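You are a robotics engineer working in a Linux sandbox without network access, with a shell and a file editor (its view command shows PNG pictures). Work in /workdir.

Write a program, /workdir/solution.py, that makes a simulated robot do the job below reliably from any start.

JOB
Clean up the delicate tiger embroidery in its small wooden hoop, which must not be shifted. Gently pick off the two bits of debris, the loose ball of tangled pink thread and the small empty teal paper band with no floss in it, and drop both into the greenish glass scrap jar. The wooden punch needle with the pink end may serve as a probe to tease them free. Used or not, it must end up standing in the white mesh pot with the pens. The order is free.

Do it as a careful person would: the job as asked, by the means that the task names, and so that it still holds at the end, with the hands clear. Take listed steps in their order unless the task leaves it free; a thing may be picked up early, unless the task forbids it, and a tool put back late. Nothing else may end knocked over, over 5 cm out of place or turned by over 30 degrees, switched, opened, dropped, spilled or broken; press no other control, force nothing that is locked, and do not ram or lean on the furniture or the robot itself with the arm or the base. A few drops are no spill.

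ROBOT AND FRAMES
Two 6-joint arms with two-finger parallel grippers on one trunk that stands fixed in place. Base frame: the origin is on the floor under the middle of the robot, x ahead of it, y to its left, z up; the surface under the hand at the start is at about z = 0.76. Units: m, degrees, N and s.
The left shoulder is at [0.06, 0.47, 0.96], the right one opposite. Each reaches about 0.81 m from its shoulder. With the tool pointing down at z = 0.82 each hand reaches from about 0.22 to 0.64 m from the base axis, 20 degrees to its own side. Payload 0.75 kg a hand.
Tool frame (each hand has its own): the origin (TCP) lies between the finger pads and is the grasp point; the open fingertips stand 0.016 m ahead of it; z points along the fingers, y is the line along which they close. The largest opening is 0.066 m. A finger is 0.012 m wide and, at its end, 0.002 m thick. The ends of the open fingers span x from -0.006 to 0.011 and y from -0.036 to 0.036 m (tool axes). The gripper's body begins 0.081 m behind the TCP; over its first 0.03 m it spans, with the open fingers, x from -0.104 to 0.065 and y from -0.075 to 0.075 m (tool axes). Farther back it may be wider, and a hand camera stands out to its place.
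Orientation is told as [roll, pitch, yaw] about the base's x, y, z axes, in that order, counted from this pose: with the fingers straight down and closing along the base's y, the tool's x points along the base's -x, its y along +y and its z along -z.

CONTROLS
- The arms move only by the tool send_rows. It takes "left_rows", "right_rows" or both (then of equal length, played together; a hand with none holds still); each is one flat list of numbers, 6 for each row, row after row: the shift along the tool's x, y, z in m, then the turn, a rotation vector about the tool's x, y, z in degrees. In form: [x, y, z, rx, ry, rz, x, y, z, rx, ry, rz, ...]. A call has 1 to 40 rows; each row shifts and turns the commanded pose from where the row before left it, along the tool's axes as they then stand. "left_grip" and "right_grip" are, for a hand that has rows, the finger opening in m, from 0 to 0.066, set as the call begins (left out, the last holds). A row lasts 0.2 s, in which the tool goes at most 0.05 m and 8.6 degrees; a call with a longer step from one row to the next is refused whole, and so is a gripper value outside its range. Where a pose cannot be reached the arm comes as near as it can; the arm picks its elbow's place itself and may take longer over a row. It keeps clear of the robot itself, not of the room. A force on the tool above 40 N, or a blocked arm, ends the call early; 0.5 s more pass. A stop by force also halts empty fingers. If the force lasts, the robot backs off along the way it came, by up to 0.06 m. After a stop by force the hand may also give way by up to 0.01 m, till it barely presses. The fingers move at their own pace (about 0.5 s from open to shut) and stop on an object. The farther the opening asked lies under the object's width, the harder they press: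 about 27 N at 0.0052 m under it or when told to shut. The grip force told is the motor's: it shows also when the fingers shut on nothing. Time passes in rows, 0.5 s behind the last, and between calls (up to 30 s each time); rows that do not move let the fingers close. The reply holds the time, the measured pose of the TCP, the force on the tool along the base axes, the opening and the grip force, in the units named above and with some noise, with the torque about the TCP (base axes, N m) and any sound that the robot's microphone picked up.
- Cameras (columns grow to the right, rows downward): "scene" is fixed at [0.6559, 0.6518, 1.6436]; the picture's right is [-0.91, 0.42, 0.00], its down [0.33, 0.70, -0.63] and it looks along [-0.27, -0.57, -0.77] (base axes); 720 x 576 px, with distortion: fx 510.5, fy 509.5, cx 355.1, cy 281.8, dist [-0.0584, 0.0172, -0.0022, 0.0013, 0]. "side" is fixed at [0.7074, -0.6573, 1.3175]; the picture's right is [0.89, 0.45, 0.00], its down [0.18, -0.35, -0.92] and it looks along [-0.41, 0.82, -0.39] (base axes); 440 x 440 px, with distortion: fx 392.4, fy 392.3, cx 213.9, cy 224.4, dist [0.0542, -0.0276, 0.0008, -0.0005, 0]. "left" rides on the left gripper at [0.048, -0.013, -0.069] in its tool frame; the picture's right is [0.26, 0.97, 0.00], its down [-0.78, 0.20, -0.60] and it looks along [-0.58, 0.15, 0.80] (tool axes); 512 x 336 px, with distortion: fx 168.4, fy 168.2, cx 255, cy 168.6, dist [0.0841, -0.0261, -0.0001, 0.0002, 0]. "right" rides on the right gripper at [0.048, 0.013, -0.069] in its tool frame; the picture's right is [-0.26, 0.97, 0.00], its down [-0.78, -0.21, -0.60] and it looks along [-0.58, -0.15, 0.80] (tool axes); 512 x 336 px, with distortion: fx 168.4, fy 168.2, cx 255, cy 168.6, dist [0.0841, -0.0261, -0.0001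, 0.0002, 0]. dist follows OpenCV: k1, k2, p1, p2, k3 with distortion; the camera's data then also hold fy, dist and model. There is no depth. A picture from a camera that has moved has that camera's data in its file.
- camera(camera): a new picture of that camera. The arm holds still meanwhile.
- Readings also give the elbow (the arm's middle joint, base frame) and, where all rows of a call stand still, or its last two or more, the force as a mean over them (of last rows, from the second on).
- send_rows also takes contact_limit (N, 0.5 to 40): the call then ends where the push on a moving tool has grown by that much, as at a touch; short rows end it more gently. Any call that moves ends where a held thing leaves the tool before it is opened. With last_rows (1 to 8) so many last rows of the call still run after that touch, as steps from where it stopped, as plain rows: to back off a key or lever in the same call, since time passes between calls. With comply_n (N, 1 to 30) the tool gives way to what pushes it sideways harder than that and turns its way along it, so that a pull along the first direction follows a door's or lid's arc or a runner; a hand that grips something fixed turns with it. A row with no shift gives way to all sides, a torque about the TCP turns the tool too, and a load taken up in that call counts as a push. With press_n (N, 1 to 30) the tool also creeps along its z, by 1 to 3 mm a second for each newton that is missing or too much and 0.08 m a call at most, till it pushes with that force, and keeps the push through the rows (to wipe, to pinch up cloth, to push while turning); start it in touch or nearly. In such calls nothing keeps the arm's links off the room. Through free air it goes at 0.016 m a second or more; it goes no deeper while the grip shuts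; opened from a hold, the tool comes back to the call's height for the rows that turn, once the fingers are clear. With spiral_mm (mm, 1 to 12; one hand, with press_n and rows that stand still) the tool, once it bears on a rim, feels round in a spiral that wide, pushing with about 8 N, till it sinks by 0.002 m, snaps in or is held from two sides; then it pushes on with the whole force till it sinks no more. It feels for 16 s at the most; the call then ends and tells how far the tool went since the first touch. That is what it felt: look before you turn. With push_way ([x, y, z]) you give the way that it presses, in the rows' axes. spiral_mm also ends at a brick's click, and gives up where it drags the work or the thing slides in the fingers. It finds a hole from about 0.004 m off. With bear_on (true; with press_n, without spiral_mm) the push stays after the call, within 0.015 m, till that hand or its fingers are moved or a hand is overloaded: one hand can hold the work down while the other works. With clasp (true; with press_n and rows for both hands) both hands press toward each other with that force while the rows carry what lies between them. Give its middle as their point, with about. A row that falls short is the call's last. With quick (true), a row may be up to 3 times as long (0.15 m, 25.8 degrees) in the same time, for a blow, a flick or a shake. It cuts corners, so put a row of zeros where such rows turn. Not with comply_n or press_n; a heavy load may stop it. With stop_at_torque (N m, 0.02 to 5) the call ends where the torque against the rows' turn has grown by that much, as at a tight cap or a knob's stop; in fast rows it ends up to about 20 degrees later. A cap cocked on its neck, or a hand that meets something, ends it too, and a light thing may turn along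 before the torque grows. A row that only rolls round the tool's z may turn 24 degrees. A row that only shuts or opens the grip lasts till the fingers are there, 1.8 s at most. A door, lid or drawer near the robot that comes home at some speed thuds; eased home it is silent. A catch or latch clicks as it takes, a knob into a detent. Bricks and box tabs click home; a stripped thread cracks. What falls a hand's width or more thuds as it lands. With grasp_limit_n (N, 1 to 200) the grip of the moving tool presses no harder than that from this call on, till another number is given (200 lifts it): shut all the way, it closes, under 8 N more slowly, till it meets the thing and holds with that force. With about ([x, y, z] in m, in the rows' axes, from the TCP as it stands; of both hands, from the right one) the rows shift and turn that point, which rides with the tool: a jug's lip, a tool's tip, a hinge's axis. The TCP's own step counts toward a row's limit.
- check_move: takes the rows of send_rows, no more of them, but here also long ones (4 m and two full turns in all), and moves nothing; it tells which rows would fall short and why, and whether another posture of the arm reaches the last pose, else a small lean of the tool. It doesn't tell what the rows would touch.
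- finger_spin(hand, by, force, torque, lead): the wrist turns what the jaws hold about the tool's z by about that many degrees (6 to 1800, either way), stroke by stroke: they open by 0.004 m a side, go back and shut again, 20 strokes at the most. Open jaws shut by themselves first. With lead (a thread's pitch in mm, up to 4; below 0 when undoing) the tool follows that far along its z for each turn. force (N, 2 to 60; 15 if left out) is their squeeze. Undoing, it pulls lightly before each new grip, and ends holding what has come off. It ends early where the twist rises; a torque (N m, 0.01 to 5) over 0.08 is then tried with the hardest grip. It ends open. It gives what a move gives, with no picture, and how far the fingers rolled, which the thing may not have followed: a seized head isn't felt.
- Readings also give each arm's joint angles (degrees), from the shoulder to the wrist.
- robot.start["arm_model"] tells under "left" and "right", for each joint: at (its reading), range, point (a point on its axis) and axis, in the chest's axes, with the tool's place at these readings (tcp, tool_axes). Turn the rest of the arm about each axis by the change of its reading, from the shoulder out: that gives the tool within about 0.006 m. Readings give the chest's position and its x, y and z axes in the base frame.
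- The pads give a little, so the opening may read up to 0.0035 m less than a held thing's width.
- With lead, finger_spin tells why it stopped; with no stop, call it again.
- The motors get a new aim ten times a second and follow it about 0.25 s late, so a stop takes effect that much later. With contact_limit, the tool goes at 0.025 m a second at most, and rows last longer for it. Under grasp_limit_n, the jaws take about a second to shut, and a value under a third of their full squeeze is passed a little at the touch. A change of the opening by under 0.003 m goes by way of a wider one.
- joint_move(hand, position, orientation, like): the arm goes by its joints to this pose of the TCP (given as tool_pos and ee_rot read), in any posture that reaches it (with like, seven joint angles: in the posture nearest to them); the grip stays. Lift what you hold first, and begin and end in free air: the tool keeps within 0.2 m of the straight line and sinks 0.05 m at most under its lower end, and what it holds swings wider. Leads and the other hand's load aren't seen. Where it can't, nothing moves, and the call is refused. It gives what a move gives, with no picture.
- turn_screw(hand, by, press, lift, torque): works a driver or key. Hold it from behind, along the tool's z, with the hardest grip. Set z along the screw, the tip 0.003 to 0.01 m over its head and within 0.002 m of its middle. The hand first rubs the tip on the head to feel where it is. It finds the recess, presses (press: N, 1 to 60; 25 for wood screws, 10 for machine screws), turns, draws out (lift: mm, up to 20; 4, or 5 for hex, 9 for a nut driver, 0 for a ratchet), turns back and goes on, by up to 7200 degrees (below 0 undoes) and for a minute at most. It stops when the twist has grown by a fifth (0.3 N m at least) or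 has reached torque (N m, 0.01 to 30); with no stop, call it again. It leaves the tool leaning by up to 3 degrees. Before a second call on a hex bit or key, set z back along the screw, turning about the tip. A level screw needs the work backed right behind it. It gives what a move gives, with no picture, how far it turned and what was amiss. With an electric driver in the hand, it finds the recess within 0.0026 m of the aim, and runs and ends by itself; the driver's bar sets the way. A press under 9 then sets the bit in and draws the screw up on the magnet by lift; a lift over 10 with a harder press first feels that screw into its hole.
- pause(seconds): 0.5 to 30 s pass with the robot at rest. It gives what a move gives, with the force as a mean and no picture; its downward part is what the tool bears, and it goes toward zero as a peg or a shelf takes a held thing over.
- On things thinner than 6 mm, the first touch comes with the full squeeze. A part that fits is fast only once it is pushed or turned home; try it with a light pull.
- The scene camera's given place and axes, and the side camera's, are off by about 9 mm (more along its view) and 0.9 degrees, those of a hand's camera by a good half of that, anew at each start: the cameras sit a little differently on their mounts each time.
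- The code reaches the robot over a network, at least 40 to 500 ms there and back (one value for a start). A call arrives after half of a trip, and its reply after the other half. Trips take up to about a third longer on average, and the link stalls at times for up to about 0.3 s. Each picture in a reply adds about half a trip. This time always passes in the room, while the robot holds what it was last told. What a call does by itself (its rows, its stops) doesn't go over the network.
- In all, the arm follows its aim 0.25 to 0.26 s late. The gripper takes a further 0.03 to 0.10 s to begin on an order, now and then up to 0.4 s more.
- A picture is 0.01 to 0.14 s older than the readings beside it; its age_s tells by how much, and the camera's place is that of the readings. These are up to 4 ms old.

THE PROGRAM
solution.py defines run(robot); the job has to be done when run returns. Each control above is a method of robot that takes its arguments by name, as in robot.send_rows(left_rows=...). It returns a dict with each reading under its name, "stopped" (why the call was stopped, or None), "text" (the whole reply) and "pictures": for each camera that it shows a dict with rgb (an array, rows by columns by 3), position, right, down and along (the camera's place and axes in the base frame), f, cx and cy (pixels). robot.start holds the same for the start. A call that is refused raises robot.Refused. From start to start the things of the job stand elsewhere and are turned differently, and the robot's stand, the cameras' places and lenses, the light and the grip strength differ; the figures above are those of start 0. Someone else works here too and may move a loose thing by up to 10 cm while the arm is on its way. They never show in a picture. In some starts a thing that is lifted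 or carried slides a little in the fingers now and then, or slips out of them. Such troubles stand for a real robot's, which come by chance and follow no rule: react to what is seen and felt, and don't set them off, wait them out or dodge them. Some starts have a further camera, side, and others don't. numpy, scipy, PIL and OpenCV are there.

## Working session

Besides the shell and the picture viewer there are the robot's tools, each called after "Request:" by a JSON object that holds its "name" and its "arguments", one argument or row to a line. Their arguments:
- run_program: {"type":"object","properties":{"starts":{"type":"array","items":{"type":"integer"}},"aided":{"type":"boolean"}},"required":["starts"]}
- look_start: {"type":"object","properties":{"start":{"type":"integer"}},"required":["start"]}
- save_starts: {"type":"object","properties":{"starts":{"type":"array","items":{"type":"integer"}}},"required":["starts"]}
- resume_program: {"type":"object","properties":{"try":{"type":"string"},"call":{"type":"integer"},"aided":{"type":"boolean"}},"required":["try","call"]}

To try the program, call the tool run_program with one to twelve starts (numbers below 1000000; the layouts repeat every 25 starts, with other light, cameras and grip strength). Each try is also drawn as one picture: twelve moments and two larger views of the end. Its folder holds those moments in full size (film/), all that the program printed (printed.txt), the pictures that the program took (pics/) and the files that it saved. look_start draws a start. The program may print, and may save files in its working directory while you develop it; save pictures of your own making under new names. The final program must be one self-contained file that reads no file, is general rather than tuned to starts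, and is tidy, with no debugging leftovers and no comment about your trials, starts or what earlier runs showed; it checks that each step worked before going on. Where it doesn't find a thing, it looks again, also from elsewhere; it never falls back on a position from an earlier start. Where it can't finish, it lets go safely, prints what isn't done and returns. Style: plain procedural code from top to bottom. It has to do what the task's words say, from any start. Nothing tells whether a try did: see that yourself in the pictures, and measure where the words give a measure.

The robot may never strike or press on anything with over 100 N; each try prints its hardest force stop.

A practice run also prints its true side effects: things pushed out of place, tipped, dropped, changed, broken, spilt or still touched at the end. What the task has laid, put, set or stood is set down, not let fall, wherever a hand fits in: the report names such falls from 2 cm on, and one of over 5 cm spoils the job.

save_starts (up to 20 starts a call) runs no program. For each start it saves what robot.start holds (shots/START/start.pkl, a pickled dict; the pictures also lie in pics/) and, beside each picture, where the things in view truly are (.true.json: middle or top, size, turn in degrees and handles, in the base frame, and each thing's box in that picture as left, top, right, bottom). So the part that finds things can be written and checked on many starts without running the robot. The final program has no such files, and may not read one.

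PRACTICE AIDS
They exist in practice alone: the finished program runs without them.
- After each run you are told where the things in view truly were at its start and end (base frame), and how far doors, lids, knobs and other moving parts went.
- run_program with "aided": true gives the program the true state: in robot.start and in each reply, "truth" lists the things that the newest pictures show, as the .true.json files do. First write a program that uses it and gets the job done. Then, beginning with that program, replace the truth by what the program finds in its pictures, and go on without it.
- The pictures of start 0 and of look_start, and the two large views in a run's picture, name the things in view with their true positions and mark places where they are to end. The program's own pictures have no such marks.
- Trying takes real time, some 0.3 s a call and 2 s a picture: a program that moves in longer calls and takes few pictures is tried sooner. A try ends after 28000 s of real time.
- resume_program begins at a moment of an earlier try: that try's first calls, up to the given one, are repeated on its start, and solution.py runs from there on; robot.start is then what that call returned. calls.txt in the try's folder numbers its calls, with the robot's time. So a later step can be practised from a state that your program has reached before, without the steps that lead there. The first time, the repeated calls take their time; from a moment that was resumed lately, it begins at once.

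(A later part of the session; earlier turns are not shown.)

```bash
cd /workdir && wc -l parts/*.py && cat parts/a_head.py parts/b_pic.py
```

```text
  101 parts/a_head.py
  178 parts/b_pic.py
  127 parts/c_find.py
  263 parts/d_arm.py
  151 parts/e_debris.py
  203 parts/f_needle.py
   22 parts/g_run.py
 1045 total
"""Pick two bits of debris off an embroidery into the scrap jar; stand the punch needle in the pen pot.

The arms' readings are some degrees and millimetres off, so every fine step is guided by pictures:
each hand camera is calibrated on its own fingertips, and the things are measured by their outlines.
Lengths are in metres and joint angles in degrees.
"""
from itertools import combinations

import cv2
import numpy as np
from scipy.ndimage import gaussian_filter1d, map_coordinates
from scipy.optimize import least_squares
from scipy.spatial.transform import Rotation

HANDS = ("left", "right")
UP = np.array([0.0, 0.0, 1.0])
TABLE_Z = 0.76
WORK_MIDDLE, WORK_SPAN = np.array([0.5, 0.1, TABLE_Z]), 0.5

# Round things: image to search in, image to measure in, least contrast, least rating, and rings as
# (radius, height, is a line). A ring that is no line is an edge at which the image falls outward.
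ROUND = {
    "hoop": ("linen", "white", 0.05, 0.45, [(0.0500, 0.013, False)]),
    "jar": ("glass", "green", 0.008, 0.42, [(0.0317, 0.0845, True), (0.0353, 0.006, False)]),
    "pot": ("mesh", "cool", 0.008, 0.45, [(0.0390, 0.0960, True), (0.0417, 0.008, False)]),
}
HOOP_INNER, HOOP_CLOTH = 0.050, 0.0133
JAR_RADIUS, JAR_TOP = 0.037, 0.086
POT_RADIUS, POT_INNER, POT_FLOOR, POT_TOP = 0.040, 0.037, 0.002, 0.098
PEN_LENGTH, PEN_RADIUS = 0.142, 0.0055
BULK = {"hoop": (0.054, 0.013), "jar": (JAR_RADIUS, JAR_TOP), "pot": (0.052, 0.128)}  # radius and height to keep out of

# The punch needle: radius by distance from its pink end.
NEEDLE_LENGTH = 0.128
NEEDLE_AT = np.array([0.0, 0.003, 0.023, 0.024, 0.050, 0.073, 0.088, 0.104, 0.105, 0.128])
NEEDLE_RADIUS = np.array([0.0065, 0.0089, 0.0089, 0.0078, 0.0073, 0.0065, 0.0078, 0.003, 0.0015, 0.001])
NEEDLE_HELD_AT, NEEDLE_OPENING, NEEDLE_RELEASE, NEEDLE_GAP = 0.014, 0.036, 0.026, 0.011

# Debris: colour, height of its middle, least and most area from above, and the fingers' opening and
# the gap that they keep from the stitching.
DEBRIS = {
    "thread tangle": ("pink", 0.008, (1.8e-4, 9e-4), 0.040, 0.0036),
    "paper band": ("teal", 0.003, (1.2e-4, 9e-4), 0.038, 0.0023),
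}
PINCH_FORCE = 6

# The gripper in tool axes: the fingertips' edge, and the slopes of a finger's two visible edges.
TIP_Z, TIP_FRONT, TIP_BACK, PAD_X = 0.016, 0.0086, -0.0017, 0.003
FRONT_EDGE, BACK_EDGE = np.array([0.195, 0.446, -1.0]), np.array([-0.328, 0.080, -1.0])
OPEN = 0.066

# The arms: links, usable joint ranges, and how far a joint's command runs ahead of it, falling and rising.
SHOULDER = {"left": np.array([0.06, 0.47, 0.96]), "right": np.array([0.06, -0.47, 0.96])}
UPPER_ARM, FOREARM, HAND_LENGTH, WRIST_REACH = 0.3059, 0.3, 0.2, 0.598
WRIST_AXES = np.array([[0.0, 0.0, -1.0], [0.0, 1.0, 0.0], [1.0, 0.0, 0.0]])
JOINT_LOW, JOINT_HIGH = np.array([-110, 10, 20, -165, 20, -165]), np.array([110, 130, 145, 165, 122, 165])
LEAD_FALLING, LEAD_RISING = np.array([-0.1, -0.5, -0.55, -0.15, -0.25, -0.15]), np.array([0.1, 1.3, 0.2, 0.15, 0.25, 0.15])
JOINT_SLACK = np.array([0.12, 0.5, 0.4, 0.35, 0.35, 0.6])
LEAD_RESTING, STALL = 0.15, 0.008
DOWN = np.diag([-1.0, 1.0, -1.0])
TRAVEL_Z = 0.96
ATTEMPTS = 10


# ---------------------------------------------------------------- geometry

def unit(v):
    return v / np.maximum(np.linalg.norm(v, axis=-1, keepdims=True), 1e-12)


def turn(vector):
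    return Rotation.from_rotvec(vector).as_matrix()


def swing(a, b):
    """The shortest rotation that takes direction a to direction b."""
    axis = np.cross(a, b)
    return turn(unit(axis) * np.arctan2(np.linalg.norm(axis), a @ b))


def heading(angle):
    return np.stack([np.cos(angle), np.sin(angle), np.zeros_like(angle)], -1)


def grid(*ranges):
    return np.stack(np.meshgrid(*ranges, indexing="ij"), -1).reshape(-1, len(ranges))


def ramp(value, low, high):
    return np.clip((value - low) / (high - low), 0, 1)


def flat_distance(a, b):
    return np.linalg.norm((a - b)[..., :2], axis=-1)


def segment_distance(points, a, b):
    share = np.clip((points - a) @ (b - a) / ((b - a) @ (b - a)), 0, 1)
    return np.linalg.norm(points - a - share[..., None] * (b - a), axis=-1)


# ---------------------------------------------------------------- pictures

def project(view, points):
    local = (points - view["place"]) @ view["axes"]
    depth = np.maximum(local[..., 2], 1e-3)
    x, y = local[..., 0] / depth, local[..., 1] / depth
    k1, k2, p1, p2, k3 = view["dist"]
    r2 = np.minimum(x * x + y * y, 3.2)
    gain = 1 + r2 * (k1 + r2 * (k2 + r2 * k3))
    x, y = np.clip(x, -5, 5), np.clip(y, -5, 5)
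    bent = np.stack([x * gain + 2 * p1 * x * y + p2 * (r2 + 2 * x * x),
                     y * gain + 2 * p2 * x * y + p1 * (r2 + 2 * y * y)], -1)
    return bent * view["focal"] + view["centre"]


def sample(image, pixels, outside=0.0):
    return map_coordinates(image, [pixels[..., 1], pixels[..., 0]], order=1, cval=outside)


def blur(image, sigma):
    return cv2.GaussianBlur(image, (0, 0), sigma)


def make_view(picture):
    """A camera's geometry, and its picture as feature images balanced on the table's colour."""
    axes = np.column_stack([picture["right"], picture["down"], picture["along"]])
    view = {"place": np.array(picture["position"], float), "axes": Rotation.from_matrix(axes).as_matrix(),
            "focal": np.array([picture["f"], picture.get("fy", picture["f"])]),
            "centre": np.array([picture["cx"], picture["cy"]]), "dist": picture.get("dist", np.zeros(5)),
            "slack": 0.015}
    rgb = blur(picture["rgb"].astype(np.float32), 0.6) + 10
    table = project(view, grid(np.arange(0.26, 0.72, 0.01), np.arange(-0.25, 0.7, 0.01), [TABLE_Z]))
    colours = np.stack([sample(rgb[..., c], table) for c in range(3)], -1)
    colours = colours[colours[:, 1] > 0]
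    if len(colours) < 100:
        colours = rgb[::4, ::4].reshape(-1, 3)
    plain = np.median(colours[colours[:, 1] >= 0.7 * np.percentile(colours[:, 1], 90)], axis=0)
    r, g, b = np.log(rgb / plain).transpose(2, 0, 1)
    view.update(
        light=np.exp(g), white=np.exp(b), green=g - r, cool=b - r, unlike_wood=np.exp(g) - np.exp(r),
        linen=ramp(b, -1.0, 0.0),
        glass=ramp(g - r, 0.02, 0.12) * ramp(g - r, 0.5, 0.35) * ramp(g - b, -0.04, 0.0) * ramp(g, -1.6, -1.2),
        mesh=ramp(b - r, -0.02, 0.12) * ramp(g, -1.4, -0.8),
        teal=ramp(g - r, 0.2, 0.4) * ramp(b - g, -0.15, -0.05) * ramp(b - g, 0.45, 0.3),
        pink=ramp(r - g, 0.12, 0.3) * ramp(b - g, 0.0, 0.12),
        brown=ramp(r - g, 0.08, 0.22) * ramp(b - g, -0.02, -0.12))
    return view


def top_view(view, image, middle, span, step, normal=UP):
    """An image redrawn on a plane, and the place of each of its cells."""
    side = np.arange(-span, span + step / 2, step)
    cells = grid(side, side, [0.0]) @ swing(UP, normal).T + middle
    cells = cells.reshape(len(side), len(side), 3)
    return sample(image, project(view, cells)).astype(np.float32), cells


def peaks(heat, count, apart):
    """The cells of the highest local maxima, best first."""
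    tops = np.argwhere((heat >= cv2.dilate(heat, np.ones((apart, apart)))) & (heat > 0))
    return [tuple(cell) for cell in tops[np.argsort(-heat[tuple(tops.T)])[:count]]]


def trace(image, pixels, normals, reach, ridge):
    """Shift along each normal to the strongest rising edge (or ridge that wide), and its strength."""
    steps = np.arange(-reach - 6, reach + 6.1, 0.25)
    lines = pixels[:, None] + steps[None, :, None] * normals[:, None]
    profile = sample(image, lines, np.nan)
    if ridge:
        response = 2 * (gaussian_filter1d(profile, 2 * ridge, truncate=3) - gaussian_filter1d(profile, 4 * ridge, truncate=3))
    else:
        response = 4 * gaussian_filter1d(profile, 2.0, order=1)
    response, steps = np.nan_to_num(response[:, 24:-24]), steps[24:-24]
    best, each = np.clip(response.argmax(1), 1, len(steps) - 2), np.arange(len(pixels))
    before, top, after = (response[each, best + k] for k in (-1, 0, 1))
    shift = steps[best] + 0.25 * np.clip(0.5 * (before - after) / np.minimum(before - 2 * top + after, -1e-9), -1, 1)
    return shift, np.where((top >= before) & (top >= after), top, 0)


def fit_outline(shape, guess, spread, reaches, floor):
    """Fit a model's curves to the pictures. Returns its parameters and each curve's share that is seen.

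    shape(parameters) lists the curves as (view, image, ridge width or 0, points, tangents).
    """
    found = guess
    for reach in reaches:
        marks = []
        for view, image, ridge, points, tangents in shape(found):
            pixels = project(view, points)
            normals = unit(project(view, points + 1e-4 * tangents) - pixels) @ np.array([[0, 1], [-1, 0]])
            shift, strength = trace(image, pixels, normals, reach, ridge)
            marks.append((pixels + shift[:, None] * normals, normals, strength > floor))

        def gaps(values):
            return [((project(curve[0], curve[3]) - mark) * normals).sum(1) * strong
                    for curve, (mark, normals, strong) in zip(shape(values), marks)]

        found = least_squares(lambda values: np.concatenate(gaps(values) + [0.5 * (values - guess) / spread]),
                              found, loss="cauchy", f_scale=max(0.4, reach / 5), x_scale=spread, max_nfev=15).x
    return found, np.array([np.mean(mark[2] & (abs(gap) < 0.7)) for mark, gap in zip(marks, gaps(found))])


# ---------------------------------------------------------------- finding things

def finger_outline(opening):
    points, tangents = [], []
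    for side in (-1, 1):
        mirror = np.array([1, side, 1])
        front, back = (np.array([x, opening / 2, TIP_Z]) * mirror for x in (TIP_FRONT, TIP_BACK))
        for start, way, low, high, sense in ((front, FRONT_EDGE * mirror, 0.003, 0.022, -side),
                                             (front, back - front, 0.2, 0.8, side),
                                             (back, BACK_EDGE * mirror, 0.004, 0.028, side)):
            points.append(start + np.linspace(low, high, 12)[:, None] * way)
            tangents.append(np.tile(unit(way) * sense, (12, 1)))
    return np.concatenate(points), np.concatenate(tangents)


def find_mount(view, opening):
    """A hand camera's true place and axes in the tool frame, from its picture of the fingers, or None."""
    points, tangents = finger_outline(opening)
    pixels = project(view, points)
    normals = unit(project(view, points + 1e-4 * tangents) - pixels) @ np.array([[0, 1], [-1, 0]])
    shifts = grid(np.arange(-0.013, 0.0131, 0.001), np.arange(-0.012, 0.0121, 0.001), np.arange(-0.02, 0.0201, 0.002))
    tried, light = project(view, points[::2] - shifts[:, None]), blur(view["light"], 1.2)
    contrast = (sample(light, tried + 2 * normals[::2]) - sample(light, tried - 2 * normals[::2])).mean(1)

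    def mounted(values):
        return dict(view, place=view["place"] + values[:3], axes=turn(values[3:]) @ view["axes"])

    values, seen = fit_outline(
        lambda values: [(mounted(values), view["light"], 0, points[part], tangents[part])
                        for part in np.arange(72).reshape(6, 12)],
        np.r_[shifts[contrast.argmax()], 0, 0, 0], np.full(6, 0.008), (4, 2, 2), 0.04)
    return (mounted(values)["place"], mounted(values)["axes"]) if seen.min() > 0.5 and seen.mean() > 0.8 else None


def ring(values, radius, height):
    """Points and tangents of a ring on a thing whose foot and tilt are given by five values."""
    outward = heading(np.linspace(0, 2 * np.pi, 90, endpoint=False))
    tilt = turn(np.r_[values[3:], 0])
    return values[:3] + (radius * outward + height * UP) @ tilt.T, np.cross(UP, outward) @ tilt.T


def find_round(view, name, near=WORK_MIDDLE, span=WORK_SPAN):
    """The hoop, jar or pot in a view, as its foot's middle, its upward axis and a rating, or None."""
    search, feature, floor, least, rings = ROUND[name]
    image, slack, step, border = view[feature], view["slack"], 0.002, 32
    cell_radius = np.linalg.norm(grid(*[np.arange(-border, border + 1) * step] * 2), axis=1)

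    def band(radius):
        weights = np.exp(-0.5 * ((cell_radius - radius) / 0.0013) ** 2).astype(np.float32)
        return weights.reshape(2 * border + 1, -1) / weights.sum()

    candidates = []
    for lift in np.arange(-2, 3) * 0.01 if slack > 0.03 else [0.0]:
        heat = 0
        for index, (radius, height, line) in enumerate(rings):
            middle = np.r_[near[:2], TABLE_Z + height + lift]
            redrawn, cells = top_view(view, view[search], middle, span + border * step, step)
            inner, on, outer = (cv2.filter2D(redrawn, -1, band(radius + shift))[border:-border, border:-border]
                                for shift in ((-0.005, 0, 0.005) if line else (-0.003, 0, 0.0025)))
            match = on - 0.3 * inner - 0.7 * outer if line else inner - outer
            heat = heat + (cv2.dilate(match, np.ones((1 + 2 * round(slack * 50),) * 2)) if index else match)
        candidates += [(heat[cell], cells[border:, border:][cell] - height * UP) for cell in peaks(heat, 3, 9)]

    best, falling = None, -image
    for _, foot in sorted(candidates, key=lambda candidate: -candidate[0])[:4]:
        width = np.clip(0.003 * view["focal"][0] / np.linalg.norm(foot + rings[0][1] * UP - view["place"]), 1.8, 3.5)
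        values, seen = fit_outline(
            lambda values: [(view, image if line else falling, width * line, *ring(values, radius, height))
                            for radius, height, line in rings],
            np.r_[foot, 0, 0], np.r_[0.02, 0.02, 0.3 * slack, slack, slack], (5, 3, 2), floor)
        rating = seen.prod() ** (1 / len(rings))
        if rating > (best["rating"] if best else least):
            best = {"foot": values[:3], "up": turn(np.r_[values[3:], 0])[:, 2], "rating": rating}
    return best
```

```bash
cd /workdir && cat parts/c_find.py
```

```text
def find_debris(view, name, near, span, normal=UP):
    """Blobs of this debris's colour and size on the plane through near, largest first."""
    colour, height, (least, most) = DEBRIS[name][:3]
    step = max(0.0005, span / 250)
    redrawn, cells = top_view(view, view[colour], near + height * normal, span, step, normal)
    mask = (blur(redrawn, 0.0015 / step) > 0.45).astype(np.uint8)
    blobs = []
    for contour in cv2.findContours(mask, cv2.RETR_EXTERNAL, cv2.CHAIN_APPROX_SIMPLE)[0]:
        area = cv2.contourArea(contour) * step ** 2
        corners = cv2.boxPoints(cv2.minAreaRect(contour))[:, ::-1] @ np.stack(
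            [cells[1, 0] - cells[0, 0], cells[0, 1] - cells[0, 0]]) + cells[0, 0]
        short, long = sorted((corners[1] - corners[0], corners[2] - corners[1]), key=np.linalg.norm)
        if least < area < most and np.linalg.norm(long) < 0.042:
            blobs.append({"foot": corners.mean(0) - height * normal, "way": unit(long), "up": normal, "area": area})
    return sorted(blobs, key=lambda blob: -blob["area"])


def needle_match(view, ends, ways):
    """How well each pose (pink end, direction to the tip) matches a wooden handle in the view."""
    def seen(colour, at, aside=0.0):
        points = ends[:, None] + np.asarray(at)[:, None] * ways[:, None] + aside * across[:, None]
        return sample(view[colour], project(view, points))

    across, at = unit(np.cross(ways, ends - view["place"])), np.linspace(0.03, 0.095, 7)
    body = (seen("brown", at, 0.003) + seen("brown", at, -0.003)) / 2
    flanks = (seen("brown", at, 0.014) + seen("brown", at, -0.014)) / 2
    return (body - flanks).mean(1) - 0.2 * seen("brown", [0.112])[:, 0] + 0.2 * seen("pink", [0.008, 0.019]).mean(1)


def fit_needle(views, end, way, spread):
    """Refine the needle's pose on its outline. The rating is the share of the outline seen in each view."""
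    first = unit(np.cross(way, UP if abs(way[2]) < 0.9 else [1.0, 0.0, 0.0]))
    at = np.r_[np.linspace(0.006, 0.020, 6), np.linspace(0.028, 0.085, 16), np.linspace(0.091, 0.101, 6)]
    radius = np.interp(at, NEEDLE_AT, NEEDLE_RADIUS)
    slope = (np.interp(at + 1e-4, NEEDLE_AT, NEEDLE_RADIUS) - radius) / 1e-4
    arc = np.linspace(-0.8, 0.8, 7)[:, None]

    def pose(values):
        return end + values[:3], unit(way + values[3] * first + values[4] * np.cross(way, first))

    def shape(values):
        start, along = pose(values)
        curves = []
        for view in views:
            across = unit(np.cross(along, start - view["place"]))
            facing = np.cross(along, across)
            points = [start + at[:, None] * along + side * radius[:, None] * across for side in (1, -1)]
            tangents = [-side * along - slope[:, None] * across for side in (1, -1)]
            for place, size in ((0.0232, 0.009), (0.104, 0.002)):
                points.append(start + place * along + size * (np.cos(arc) * facing + np.sin(arc) * across))
                tangents.append(np.cos(arc) * across - np.sin(arc) * facing)
            curves.append((view, view["unlike_wood"], 0, np.concatenate(points), np.concatenate(tangents)))
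        return curves

    values, seen = fit_outline(shape, np.zeros(5), spread, (4, 3, 2), 0.008)
    start, along = pose(values)
    return {"end": start, "way": along, "rating": seen}


def find_lying_needle(view, near=WORK_MIDDLE, span=WORK_SPAN):
    """The needle lying on the table, or None."""
    redrawn, cells = top_view(view, view["pink"], np.r_[near[:2], TABLE_Z + 0.009], span, 0.002)
    heat = blur(redrawn, 2.5)
    spots = [cells[cell] for cell in peaks(heat * (heat > 0.3), 30, 7)]
    if not spots:
        return None
    ways = np.tile(heading(np.radians(np.arange(0, 360, 3.0))), (len(spots), 1))
    ends = np.repeat(spots, 120, axis=0) - 0.013 * ways
    match = needle_match(view, ends, ways)
    if match.max() < 0.6:
        return None
    needle = fit_needle([view], ends[match.argmax()], ways[match.argmax()], np.array([0.02, 0.02, 0.01, 0.2, 0.07]))
    rays = needle["end"] + np.outer([0, 0.09], needle["way"]) - view["place"]
    end, neck = view["place"] + rays * (TABLE_Z + 0.009 - view["place"][2]) / rays[:, 2:]
    return {"end": end, "way": unit(neck - end), "rating": needle["rating"]} if needle["rating"][0] > 0.6 else None


def seen_from_pot(view, pot):
    """The same view in the pot's own frame: origin under its middle, z truly up."""
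    level = swing(pot["up"], UP)
    return dict(view, place=level @ (view["place"] - pot["foot"]), axes=level @ view["axes"])


def find_pens(views):
    """The pens that lean in the pot, as their ends in the pot's frame: lines that are dark in all views."""
    angles = np.radians(grid(np.arange(0, 360, 4.0), np.arange(130, 231, 4.0)))
    feet = (POT_INNER - PEN_RADIUS) * heading(angles[:, 0]) + 0.006 * UP
    ways = unit((POT_INNER - PEN_RADIUS) * heading(angles.sum(1)) + POT_TOP * UP - feet)
    points = feet[:, None] + np.linspace(0.01, 0.125, 16)[:, None] * ways[:, None]
    match = np.min([sample(ramp(blur(view["light"], 1.0), 0.75, 0.15), project(view, points))
                    for view in views], axis=0).mean(1)
    pens = []
    while len(pens) < 2 and match.max() > 0.2:
        best = match.argmax()
        pens.append((feet[best], feet[best] + PEN_LENGTH * ways[best]))
        match[(segment_distance(points, *pens[-1]) < 0.016).mean(1) > 0.5] = 0
    return pens


def find_held_needle(views, end, way):
    """The needle near an expected pose, from views in the pot's frame, or None."""
    if len(views) < 2:
        return None
    shifts = grid(*[np.arange(-0.028, 0.029, 0.004)] * 3)
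    for tilts in ([np.zeros(3)], grid(*[np.radians([-12, -6, 0, 6, 12])] * 2, [0.0])):
        ways = np.repeat(turn(tilts) @ way, len(shifts), axis=0)
        ends = end + 0.06 * (way - ways) + np.tile(shifts, (len(tilts), 1))
        best = sum(needle_match(view, ends, ways) for view in views).argmax()
        end, way, shifts = ends[best], ways[best], grid(*[np.arange(-0.006, 0.0061, 0.002)] * 3)
    needle = fit_needle(views, end, way, np.array([0.01, 0.01, 0.01, 0.1, 0.1]))
    note("held", needle)
    return needle if (needle["rating"] > 0.35).sum() >= 2 else None


def find_standing_needle(views):
    """Whether two of these views in the pot's frame show the needle standing on its tip in it."""
    if len(views) < 2:
        return False
    spots = grid(*[np.arange(-0.036, 0.037, 0.004)] * 2, [0.0])
    spots = spots[np.linalg.norm(spots, axis=1) < POT_INNER]
    tips, rims = np.repeat(spots[::3], len(spots), axis=0) + POT_FLOOR * UP, np.tile(spots, (len(spots[::3]), 1))
    ways = unit(tips - rims - POT_TOP * UP)
    match = np.sort([needle_match(view, tips - NEEDLE_LENGTH * ways, ways) for view in views], axis=0)[-2:].mean(0)
    note("standing", match.max(), tips[match.argmax()], ways[match.argmax()])
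    return match.max() > 0.45
```

```bash
cd /workdir && cat parts/d_arm.py parts/e_debris.py
```

```text
# ---------------------------------------------------------------- the arms

def joints(hand, place, axes):
    """Joint angles for tool poses: azimuth, upper arm's rise, elbow's bend, and the wrist's three."""
    wrist = place - HAND_LENGTH * axes[..., 2] - SHOULDER[hand]
    reach = np.clip(np.linalg.norm(wrist, axis=-1), 0.05, WRIST_REACH)
    azimuth = np.arctan2(wrist[..., 1], wrist[..., 0])
    rise = np.arcsin(unit(wrist)[..., 2]) + np.arccos((UPPER_ARM ** 2 + reach ** 2 - FOREARM ** 2) / (2 * UPPER_ARM * reach))
    bend = np.arccos((reach ** 2 - UPPER_ARM ** 2 - FOREARM ** 2) / (2 * UPPER_ARM * FOREARM))
    forearm = Rotation.from_euler("ZY", np.stack([azimuth, bend - rise], -1))
    m = forearm.inv().as_matrix() @ axes @ WRIST_AXES
    return np.degrees(np.stack([azimuth, rise, bend, np.arctan2(m[..., 1, 0], -m[..., 2, 0]),
                                np.arccos(np.clip(m[..., 0, 0], -1, 1)), np.arctan2(m[..., 0, 1], m[..., 0, 2])], -1))


def tool_at(hand, angles):
    """The tool's place and axes at these joint angles."""
    upper, forearm = (Rotation.from_euler("ZY", [angles[0], bend - angles[1]], degrees=True).as_matrix()
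                      for bend in (0, angles[2]))
    axes = forearm @ Rotation.from_euler("XYX", angles[3:], degrees=True).as_matrix() @ WRIST_AXES.T
    return SHOULDER[hand] + UPPER_ARM * upper[:, 0] + FOREARM * forearm[:, 0] + HAND_LENGTH * axes[:, 2], axes


def joint_room(hand, place, axes):
    """How many degrees the tightest joint has left at these poses; below zero they are out of reach."""
    angles = joints(hand, place, axes)
    return np.minimum(angles - JOINT_LOW, JOINT_HIGH - angles).min(-1)


def pose(rig, hand):
    reading = rig["reading"]
    return (np.array(reading[hand + "_tool_pos"]),
            Rotation.from_euler("xyz", reading[hand + "_ee_rot"], degrees=True).as_matrix() @ DOWN)


def opening(rig, hand):
    return rig["reading"][hand + "_grip_width"]


def holds(rig, hand):
    return rig["shut"][hand] and opening(rig, hand) > 0.003


def send(rig, hand, rows, **options):
    """Play rows on one hand. After a stop, which leaves no lead in the command, the fingers get time to settle."""
    rig["reading"] = rig["robot"].send_rows(**{hand + "_rows": np.ravel(rows).tolist()}, **options)
    if not rig["reading"]["stopped"]:
        return True
    rig["lead"][hand], rig["reading"] = np.zeros(6), rig["robot"].pause(seconds=1.0)
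    return False


def grip(rig, hand, width, limit=200):
    rig["shut"][hand] = width == 0
    send(rig, hand, np.zeros((2, 6)), grasp_limit_n=limit, **{hand + "_grip": float(width)})


def rows_through(hand, aims):
    """Rows that take the commanded pose through these joint angles, and two that let the arm come to rest."""
    (place, axes), rows = tool_at(hand, aims[0]), []
    for next_place, next_axes in (tool_at(hand, aim) for aim in aims[1:]):
        shift, twist = next_place - place, Rotation.from_matrix(axes.T @ next_axes).as_rotvec()
        parts = 1 + int(max(np.linalg.norm(shift) / 0.045, np.linalg.norm(twist) / 0.14))
        rows += [np.r_[shift @ axes @ turn(twist * part / parts), np.degrees(twist)] / parts for part in range(parts)]
        place, axes = next_place, next_axes
    return rows + [np.zeros(6)] * 2


def drive(rig, hand, place, axes, pace=0.03):
    """Move in a straight line from the measured pose, leading each joint through its friction's dead band.

    The pace is the length of a row. Returns False if the move was stopped.
    """
    here, turned = pose(rig, hand)
    first, last, lead = joints(hand, here, turned), joints(hand, place, axes), rig["lead"][hand]
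    last = np.where(((last - first) * lead < 0) & (abs(last - first) < JOINT_SLACK), first, last)
    shift, before, aims = tool_at(hand, last)[0] - here, first, [first + lead]
    count = 2 + int(max(np.linalg.norm(shift) / pace, abs(last - first).max() / (150 * pace)))
    for share in np.linspace(0, 1, count + 1)[1:]:
        angles = joints(hand, here + share * shift, tool_at(hand, first + share * (last - first))[1])
        rate = (angles - before) * count
        before, lead = angles, np.where(abs(rate) < JOINT_SLACK, lead, np.where(rate > 0, LEAD_RISING, LEAD_FALLING))
        aims.append(angles + lead)
    rig["lead"][hand], rows = lead, rows_through(hand, aims)
    return all(send(rig, hand, rows[start:start + 40]) for start in range(0, len(rows), 40))


def creep(rig, hand, way, depth):
    """Go on in small steps till the depth is reached or the tool stalls. Returns the way gone.

    The command is then eased, so that the tool neither presses nor sinks on.
    """
    (start, axes), sent, gone = pose(rig, hand), 0.0, 0.0
    while depth - gone > 0.001 and sent - gone < STALL:
        step = np.clip(0.5 * (depth - gone), 0.0008, 0.003)
        if not send(rig, hand, [np.r_[step * way @ axes, 0, 0, 0], np.zeros(6)]):
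            return gone
        sent, gone = sent + step, (pose(rig, hand)[0] - start) @ way
    place, axes = pose(rig, hand)
    pressing = joints(hand, place + max(sent - gone, 0) * way, axes) + rig["lead"][hand]
    rig["lead"][hand][1] = LEAD_RESTING
    send(rig, hand, rows_through(hand, [pressing, joints(hand, place, axes) + rig["lead"][hand]])[:-1])
    return gone


def travel(rig, hand, place, axes, height=TRAVEL_Z):
    """Go up, across above everything on the table, and down to a pose. Returns False if stopped."""
    here, turned = pose(rig, hand)
    across = flat_distance(here, place) > 0.04 or Rotation.from_matrix(turned.T @ axes).magnitude() > 0.7
    if across and here[2] < height - 0.015 and not drive(rig, hand, np.r_[here[:2], height], turned):
        return False
    if across and place[2] < height and not drive(rig, hand, np.r_[place[:2], height], axes):
        return False
    return drive(rig, hand, place, axes)


def park(rig, hand):
    place = SHOULDER[hand] + [0.26, 0.0, 0.09]
    if np.linalg.norm(pose(rig, hand)[0] - place) > 0.04:
        travel(rig, hand, place, DOWN)


def lift(rig, hand, way):
    """Lift what the fingers have closed on, and note where it came from. Returns whether it is held."""
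    place, axes = rig["taken from"][hand] = pose(rig, hand)
    drive(rig, hand, place + way, axes, 0.006)
    return holds(rig, hand)


def put_back(rig, hand):
    """Set down whatever the hand still holds where it came from."""
    if holds(rig, hand):
        place, axes = rig["taken from"][hand]
        if travel(rig, hand, place + 0.015 * UP, axes, 1.02):
            creep(rig, hand, -UP, pose(rig, hand)[0][2] - place[2] - 0.002)
        grip(rig, hand, opening(rig, hand) + 0.012)
        drive(rig, hand, pose(rig, hand)[0] + 0.04 * UP, pose(rig, hand)[1], 0.008)


def gripper_points(width):
    """Points all over the fingers and the gripper's body, in tool axes."""
    back, across, outward, side = grid(np.linspace(0, 0.097, 14), np.linspace(0, 1, 4), [0, 0.5, 1], [-1, 1]).T
    fingers = np.column_stack([(TIP_FRONT + 0.2 * back) * across + (TIP_BACK - 0.33 * back) * (1 - across),
                               side * (width / 2 + outward * (0.002 + 0.45 * back)), TIP_Z - back])
    rail = grid([-0.035, 0, 0.035], np.linspace(-0.075, 0.075, 9), [-0.081, -0.11])
    cameras = grid([-0.104, -0.08, -0.055, 0.065], np.linspace(-0.04, 0.04, 5), [-0.081, -0.11, -0.14])
    wrist = grid([-0.045, 0, 0.045], [-0.045, 0, 0.045], np.linspace(-0.26, -0.14, 5))
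    return np.concatenate([fingers, rail, cameras, wrist])


def clearance(points, cylinders):
    """How far each set of points stays from upright cylinders, given as (foot, radius, height)."""
    least = np.ones(points.shape[:-2])
    for foot, radius, height in cylinders:
        gap = np.maximum(flat_distance(points, foot) - radius, points[..., 2] - foot[2] - height)
        least = np.minimum(least, gap.min(-1))
    return least


def placed(points, places, axes):
    return places[..., None, :] + points @ np.swapaxes(axes, -1, -2)


def reaching_down(forward, pitch, roll=0.0):
    """Tool axes whose fingers close across `forward`, pitched toward it and then rolled about it (radians)."""
    across = np.cross(UP, forward)
    level = np.stack([-forward, across, np.broadcast_to(-UP, across.shape)], -1)
    return turn(np.asarray(roll)[..., None] * forward) @ turn(-np.asarray(pitch)[..., None] * across) @ level


# ---------------------------------------------------------------- looking

def hand_view(rig, hand, picture):
    """A hand camera's view from its true mount, which is measured at the first chance."""
    view = make_view(picture)
    told_place, told_axes = rig["told mount"][hand]
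    axes = view["axes"] @ told_axes.T
    place = view["place"] - axes @ told_place
    if rig["mount"][hand] is None and opening(rig, hand) > 0.04:
        rig["mount"][hand] = find_mount(dict(view, place=told_place, axes=told_axes), opening(rig, hand))
    true_place, true_axes = rig["mount"][hand] or rig["told mount"][hand]
    return dict(view, place=place + axes @ true_place, axes=axes @ true_axes, slack=0.07)


def look(rig, camera):
    picture = rig["robot"].camera(camera=camera)["pictures"][camera]
    return hand_view(rig, camera, picture) if camera in HANDS else make_view(picture)


def set_up(robot):
    """What the program keeps track of: readings, the state of each hand, and where things are known to be."""
    rig = {"robot": robot, "reading": robot.start, "known": {}, "first views": [],
           "fixed": [camera for camera in robot.start["pictures"] if camera not in HANDS],
           "lead": {}, "shut": {}, "taken from": {}, "told mount": {}, "mount": {}}
    for hand in HANDS:
        view, (place, axes) = make_view(robot.start["pictures"][hand]), pose(rig, hand)
        rig["told mount"][hand] = (view["place"] - place) @ axes, axes.T @ view["axes"]
        rig["lead"][hand], rig["shut"][hand], rig["mount"][hand] = np.zeros(6), False, None
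        hand_view(rig, hand, robot.start["pictures"][hand])
    return rig


def nearest_hand(place):
    return min(HANDS, key=lambda hand: flat_distance(place, SHOULDER[hand]))


def other(hand):
    return HANDS[1 - HANDS.index(hand)]


def above(hand, place):
    """Axes for a tool at this place: as steep as the arm reaches with ease."""
    axes = reaching_down(unit((place - SHOULDER[hand]) * [1, 1, 0]), np.radians(np.arange(0, 60, 3.0)))
    return axes[np.minimum(joint_room(hand, place, axes), 12).argmax()]


def hover(rig, hand, target, height):
    """A view from the hand as it points at a place from this far above; None if the move was stopped."""
    axes = above(hand, target + height * UP)
    return look(rig, hand) if travel(rig, hand, target + height * axes[:, 2] / axes[2, 2], axes) else None


def views_all_over(rig):
    """Views of the whole table: from the fixed cameras, then from both hands at several places."""
    for hand in HANDS:
        park(rig, hand)
    for camera in rig["fixed"]:
        yield look(rig, camera)
    for x, y in ((0.45, 0.25), (0.6, 0.35), (0.35, 0.45), (0.45, 0.05), (0.45, -0.1), (0.5, -0.35)):
        target = np.array([x, y, TABLE_Z])
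        view = hover(rig, nearest_hand(target), target, 0.26)
        park(rig, nearest_hand(target))
        if view:
            yield view


def locate(rig, name):
    """Search everywhere for a round thing and note roughly where it stands."""
    found = next(filter(None, (find_round(view, name) for view in views_all_over(rig))), None)
    if found:
        rig["known"][name] = np.r_[found["foot"][:2], TABLE_Z]
    return found is not None


def sight(rig, hand, name, height):
    """A view from above a round thing, and the thing in it. If it has left its place, it is searched for."""
    for again in (False, True):
        if (again or name not in rig["known"]) and not locate(rig, name):
            break
        view = hover(rig, hand, rig["known"][name], height)
        if view is None:
            break
        found = find_round(view, name, rig["known"][name], 0.15)
        if found:
            rig["known"][name] = np.r_[found["foot"][:2], TABLE_Z]
            return view, found
    return None, None


def obstacles(rig, names):
    return [(rig["known"][name], *BULK[name]) for name in names if name in rig["known"]]


# ---------------------------------------------------------------- the debris

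def pinch_place(axes, width, middle, floor, up=UP):
    """The tool's place with `middle` between the pads and the lowest fingertip level with the point `floor`."""
    tips = grid([TIP_BACK, TIP_FRONT], [-width / 2 - 0.002, width / 2 + 0.002], [TIP_Z])
    place = middle - PAD_X * axes[..., 0]
    excess = ((placed(tips, place, axes) - floor) @ up).min(-1)
    return place - (excess / (axes[..., 2] @ up))[..., None] * axes[..., 2]


def grasp_merit(rig, hand, places, axes, width, avoid):
    """Rates grasps by the room that the joints and the gripper have; minus infinity rules one out."""
    room = np.minimum(joint_room(hand, places, axes), joint_room(hand, places - 0.05 * axes[..., 2], axes))
    gap = clearance(placed(gripper_points(width), places, axes), obstacles(rig, avoid))
    return np.where((room > 0) & (gap > 0.003), np.minimum(room, 12) + 1000 * np.minimum(gap, 0.015), -np.inf)


def debris_in_hoop(view, hoop, name):
    cloth = hoop["foot"] + HOOP_CLOTH * hoop["up"]
    bits = find_debris(view, name, cloth, HOOP_INNER + 0.015, hoop["up"])
    return next((dict(bit, hoop=hoop["foot"]) for bit in bits if flat_distance(bit["foot"], cloth) < HOOP_INNER + 0.004), None)


def debris_again(view, name, bit):
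    """The same bit of debris in a newer view, or None."""
    if "hoop" in bit:
        hoop = find_round(view, "hoop", bit["hoop"], 0.04)
        return hoop and debris_in_hoop(view, hoop, name)
    return next(iter(find_debris(view, name, bit["foot"], 0.035)), None)


def debris_grasp(rig, hand, name, bit):
    """The steepest good tool axes for the debris, closing along a side of the band; or None."""
    _, height, _, width, _ = DEBRIS[name]
    first, step = (np.arctan2(bit["way"][1], bit["way"][0]), 90) if name == "paper band" else (0.0, 10)
    yaw, pitch = np.radians(grid(np.arange(0, 360, step), np.arange(-30, 46, 2))).T
    forward = heading(first + yaw)
    axes = reaching_down(forward, pitch)
    places = pinch_place(axes, width, bit["foot"] + height * UP, bit["foot"])
    merit = grasp_merit(rig, hand, places, axes, width, ("jar", "pot") if "hoop" in bit else BULK)
    merit += 3 * forward @ unit(bit["foot"] - SHOULDER[hand]) - 20 * abs(pitch)
    return axes[merit.argmax()] if np.isfinite(merit.max()) else None


def pick_debris(rig, hand, name, bit):
    """Close in on the debris picture by picture, pinch it softly and lift it. Returns whether it is held."""
    _, height, _, width, gap = DEBRIS[name]
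    level_axes = debris_grasp(rig, hand, name, bit)
    if level_axes is None:
        return False

    def goal():
        axes, up = swing(UP, bit["up"]) @ level_axes, bit["up"]
        return pinch_place(axes, width, bit["foot"] + height * up, bit["foot"] + gap * up, up), axes

    grip(rig, hand, width)
    for stand_off in (0.065, 0.028, 0.009):
        place, axes = goal()
        if not drive(rig, hand, place + stand_off * bit["up"], axes, 0.005 + stand_off / 3):
            return False
        seen = debris_again(look(rig, hand), name, bit)
        if seen is None or flat_distance(seen["foot"], bit["foot"]) > 0.005 + stand_off / 3:
            return False
        bit = seen
    depth = (pose(rig, hand)[0] - goal()[0]) @ bit["up"]
    note("aim", name, pose(rig, hand)[0] - goal()[0], rig["reading"][hand + "_ee_rot"])
    creep(rig, hand, -bit["up"], depth if "hoop" in bit else depth + 0.012)
    note("down", name, pose(rig, hand)[0] - goal()[0])
    grip(rig, hand, 0.0, PINCH_FORCE)
    note("shut", name, pose(rig, hand)[0] - goal()[0], opening(rig, hand), rig["reading"][hand + "_finger_force"])
    return lift(rig, hand, 0.03 * UP)


def drop_in_jar(rig, hand):
    """Bring what the hand holds into the jar's mouth and let go. Returns False if it did not get there."""
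    jar = sight(rig, hand, "jar", 0.20)[1]
    for stand_off in (0.04, 0.002):
        if not (jar and holds(rig, hand)):
            return False
        mouth = jar["foot"] + JAR_TOP * jar["up"]
        axes = above(hand, mouth + 0.05 * UP)
        if not travel(rig, hand, mouth + stand_off * UP - axes @ [PAD_X, 0, TIP_Z], axes, mouth[2] + 0.06):
            return False
        jar = find_round(look(rig, hand), "jar", mouth, 0.04)
    place, axes = pose(rig, hand)
    note("jar", jar and place + axes @ [PAD_X, 0, TIP_Z] - jar["foot"] - JAR_TOP * jar["up"], jar and jar["rating"])
    if jar is None or flat_distance(place + axes @ [PAD_X, 0, TIP_Z], jar["foot"] + JAR_TOP * jar["up"]) > 0.01:
        return False
    grip(rig, hand, opening(rig, hand) + 0.014)
    return drive(rig, hand, place + 0.05 * UP, axes)


def in_jar(rig, hand, name):
    """Whether the debris's colour shows on the jar's floor."""
    grip(rig, hand, OPEN)
    view, jar = sight(rig, hand, "jar", 0.18)
    if jar is None:
        return False
    redrawn, cells = top_view(view, view[DEBRIS[name][0]], jar["foot"] + 0.012 * UP, JAR_RADIUS, 0.001)
    area = (redrawn[flat_distance(cells, jar["foot"]) < JAR_RADIUS] > 0.5).sum()
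    note("in jar", name, area)
    return area > 30


def lay_there_before(rig, name, place):
    """Whether the first pictures already show the debris's colour at this place, reckoned from the hoop."""
    colour, height = DEBRIS[name][:2]
    return any((top_view(view, view[colour], place + hoop["foot"] - rig["known"]["hoop"] + height * UP,
                         0.016, 0.002)[0] > 0.5).sum() > 8 for view, hoop in rig["first views"] if hoop)


def debris_on_table(rig, hand, name, near):
    """Search the table around a place for debris that has fallen or been moved there."""
    for aside in ((0, 0), (-0.1, 0.08), (-0.1, -0.08), (0.06, -0.12), (0.06, 0.12), (-0.2, 0)):
        target = np.r_[near[:2] + aside, TABLE_Z]
        view = hover(rig, hand, target, 0.2)
        for bit in find_debris(view, name, target, 0.2) if view else []:
            note("candidate", bit, lay_there_before(rig, name, bit["foot"]))
            if not lay_there_before(rig, name, bit["foot"]):
                view = hover(rig, hand, bit["foot"], 0.13)
                bit = view and debris_again(view, name, bit)
                if bit:
                    return bit
    return None


def clear_debris(rig, name):
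    """Move one bit of debris from the hoop to the jar. Returns whether it was seen to lie in there."""
    if "hoop" not in rig["known"]:
        return False
    hand, last_held = nearest_hand(rig["known"]["hoop"]), rig["known"]["hoop"]
    for _ in range(ATTEMPTS):
        if not holds(rig, hand):
            grip(rig, hand, OPEN if pose(rig, hand)[0][2] > 0.9 else DEBRIS[name][3])
            view, hoop = sight(rig, hand, "hoop", 0.16)
            bit = hoop and debris_in_hoop(view, hoop, name)
            if not bit and in_jar(rig, hand, name):
                return True
            bit = bit or debris_on_table(rig, hand, name, last_held)
            if not bit:
                return False
            last_held = bit["foot"]
            if not pick_debris(rig, hand, name, bit):
                continue
        if drop_in_jar(rig, hand) and in_jar(rig, hand, name):
            return True
        last_held = pose(rig, hand)[0]
    put_back(rig, hand)
    return False
```

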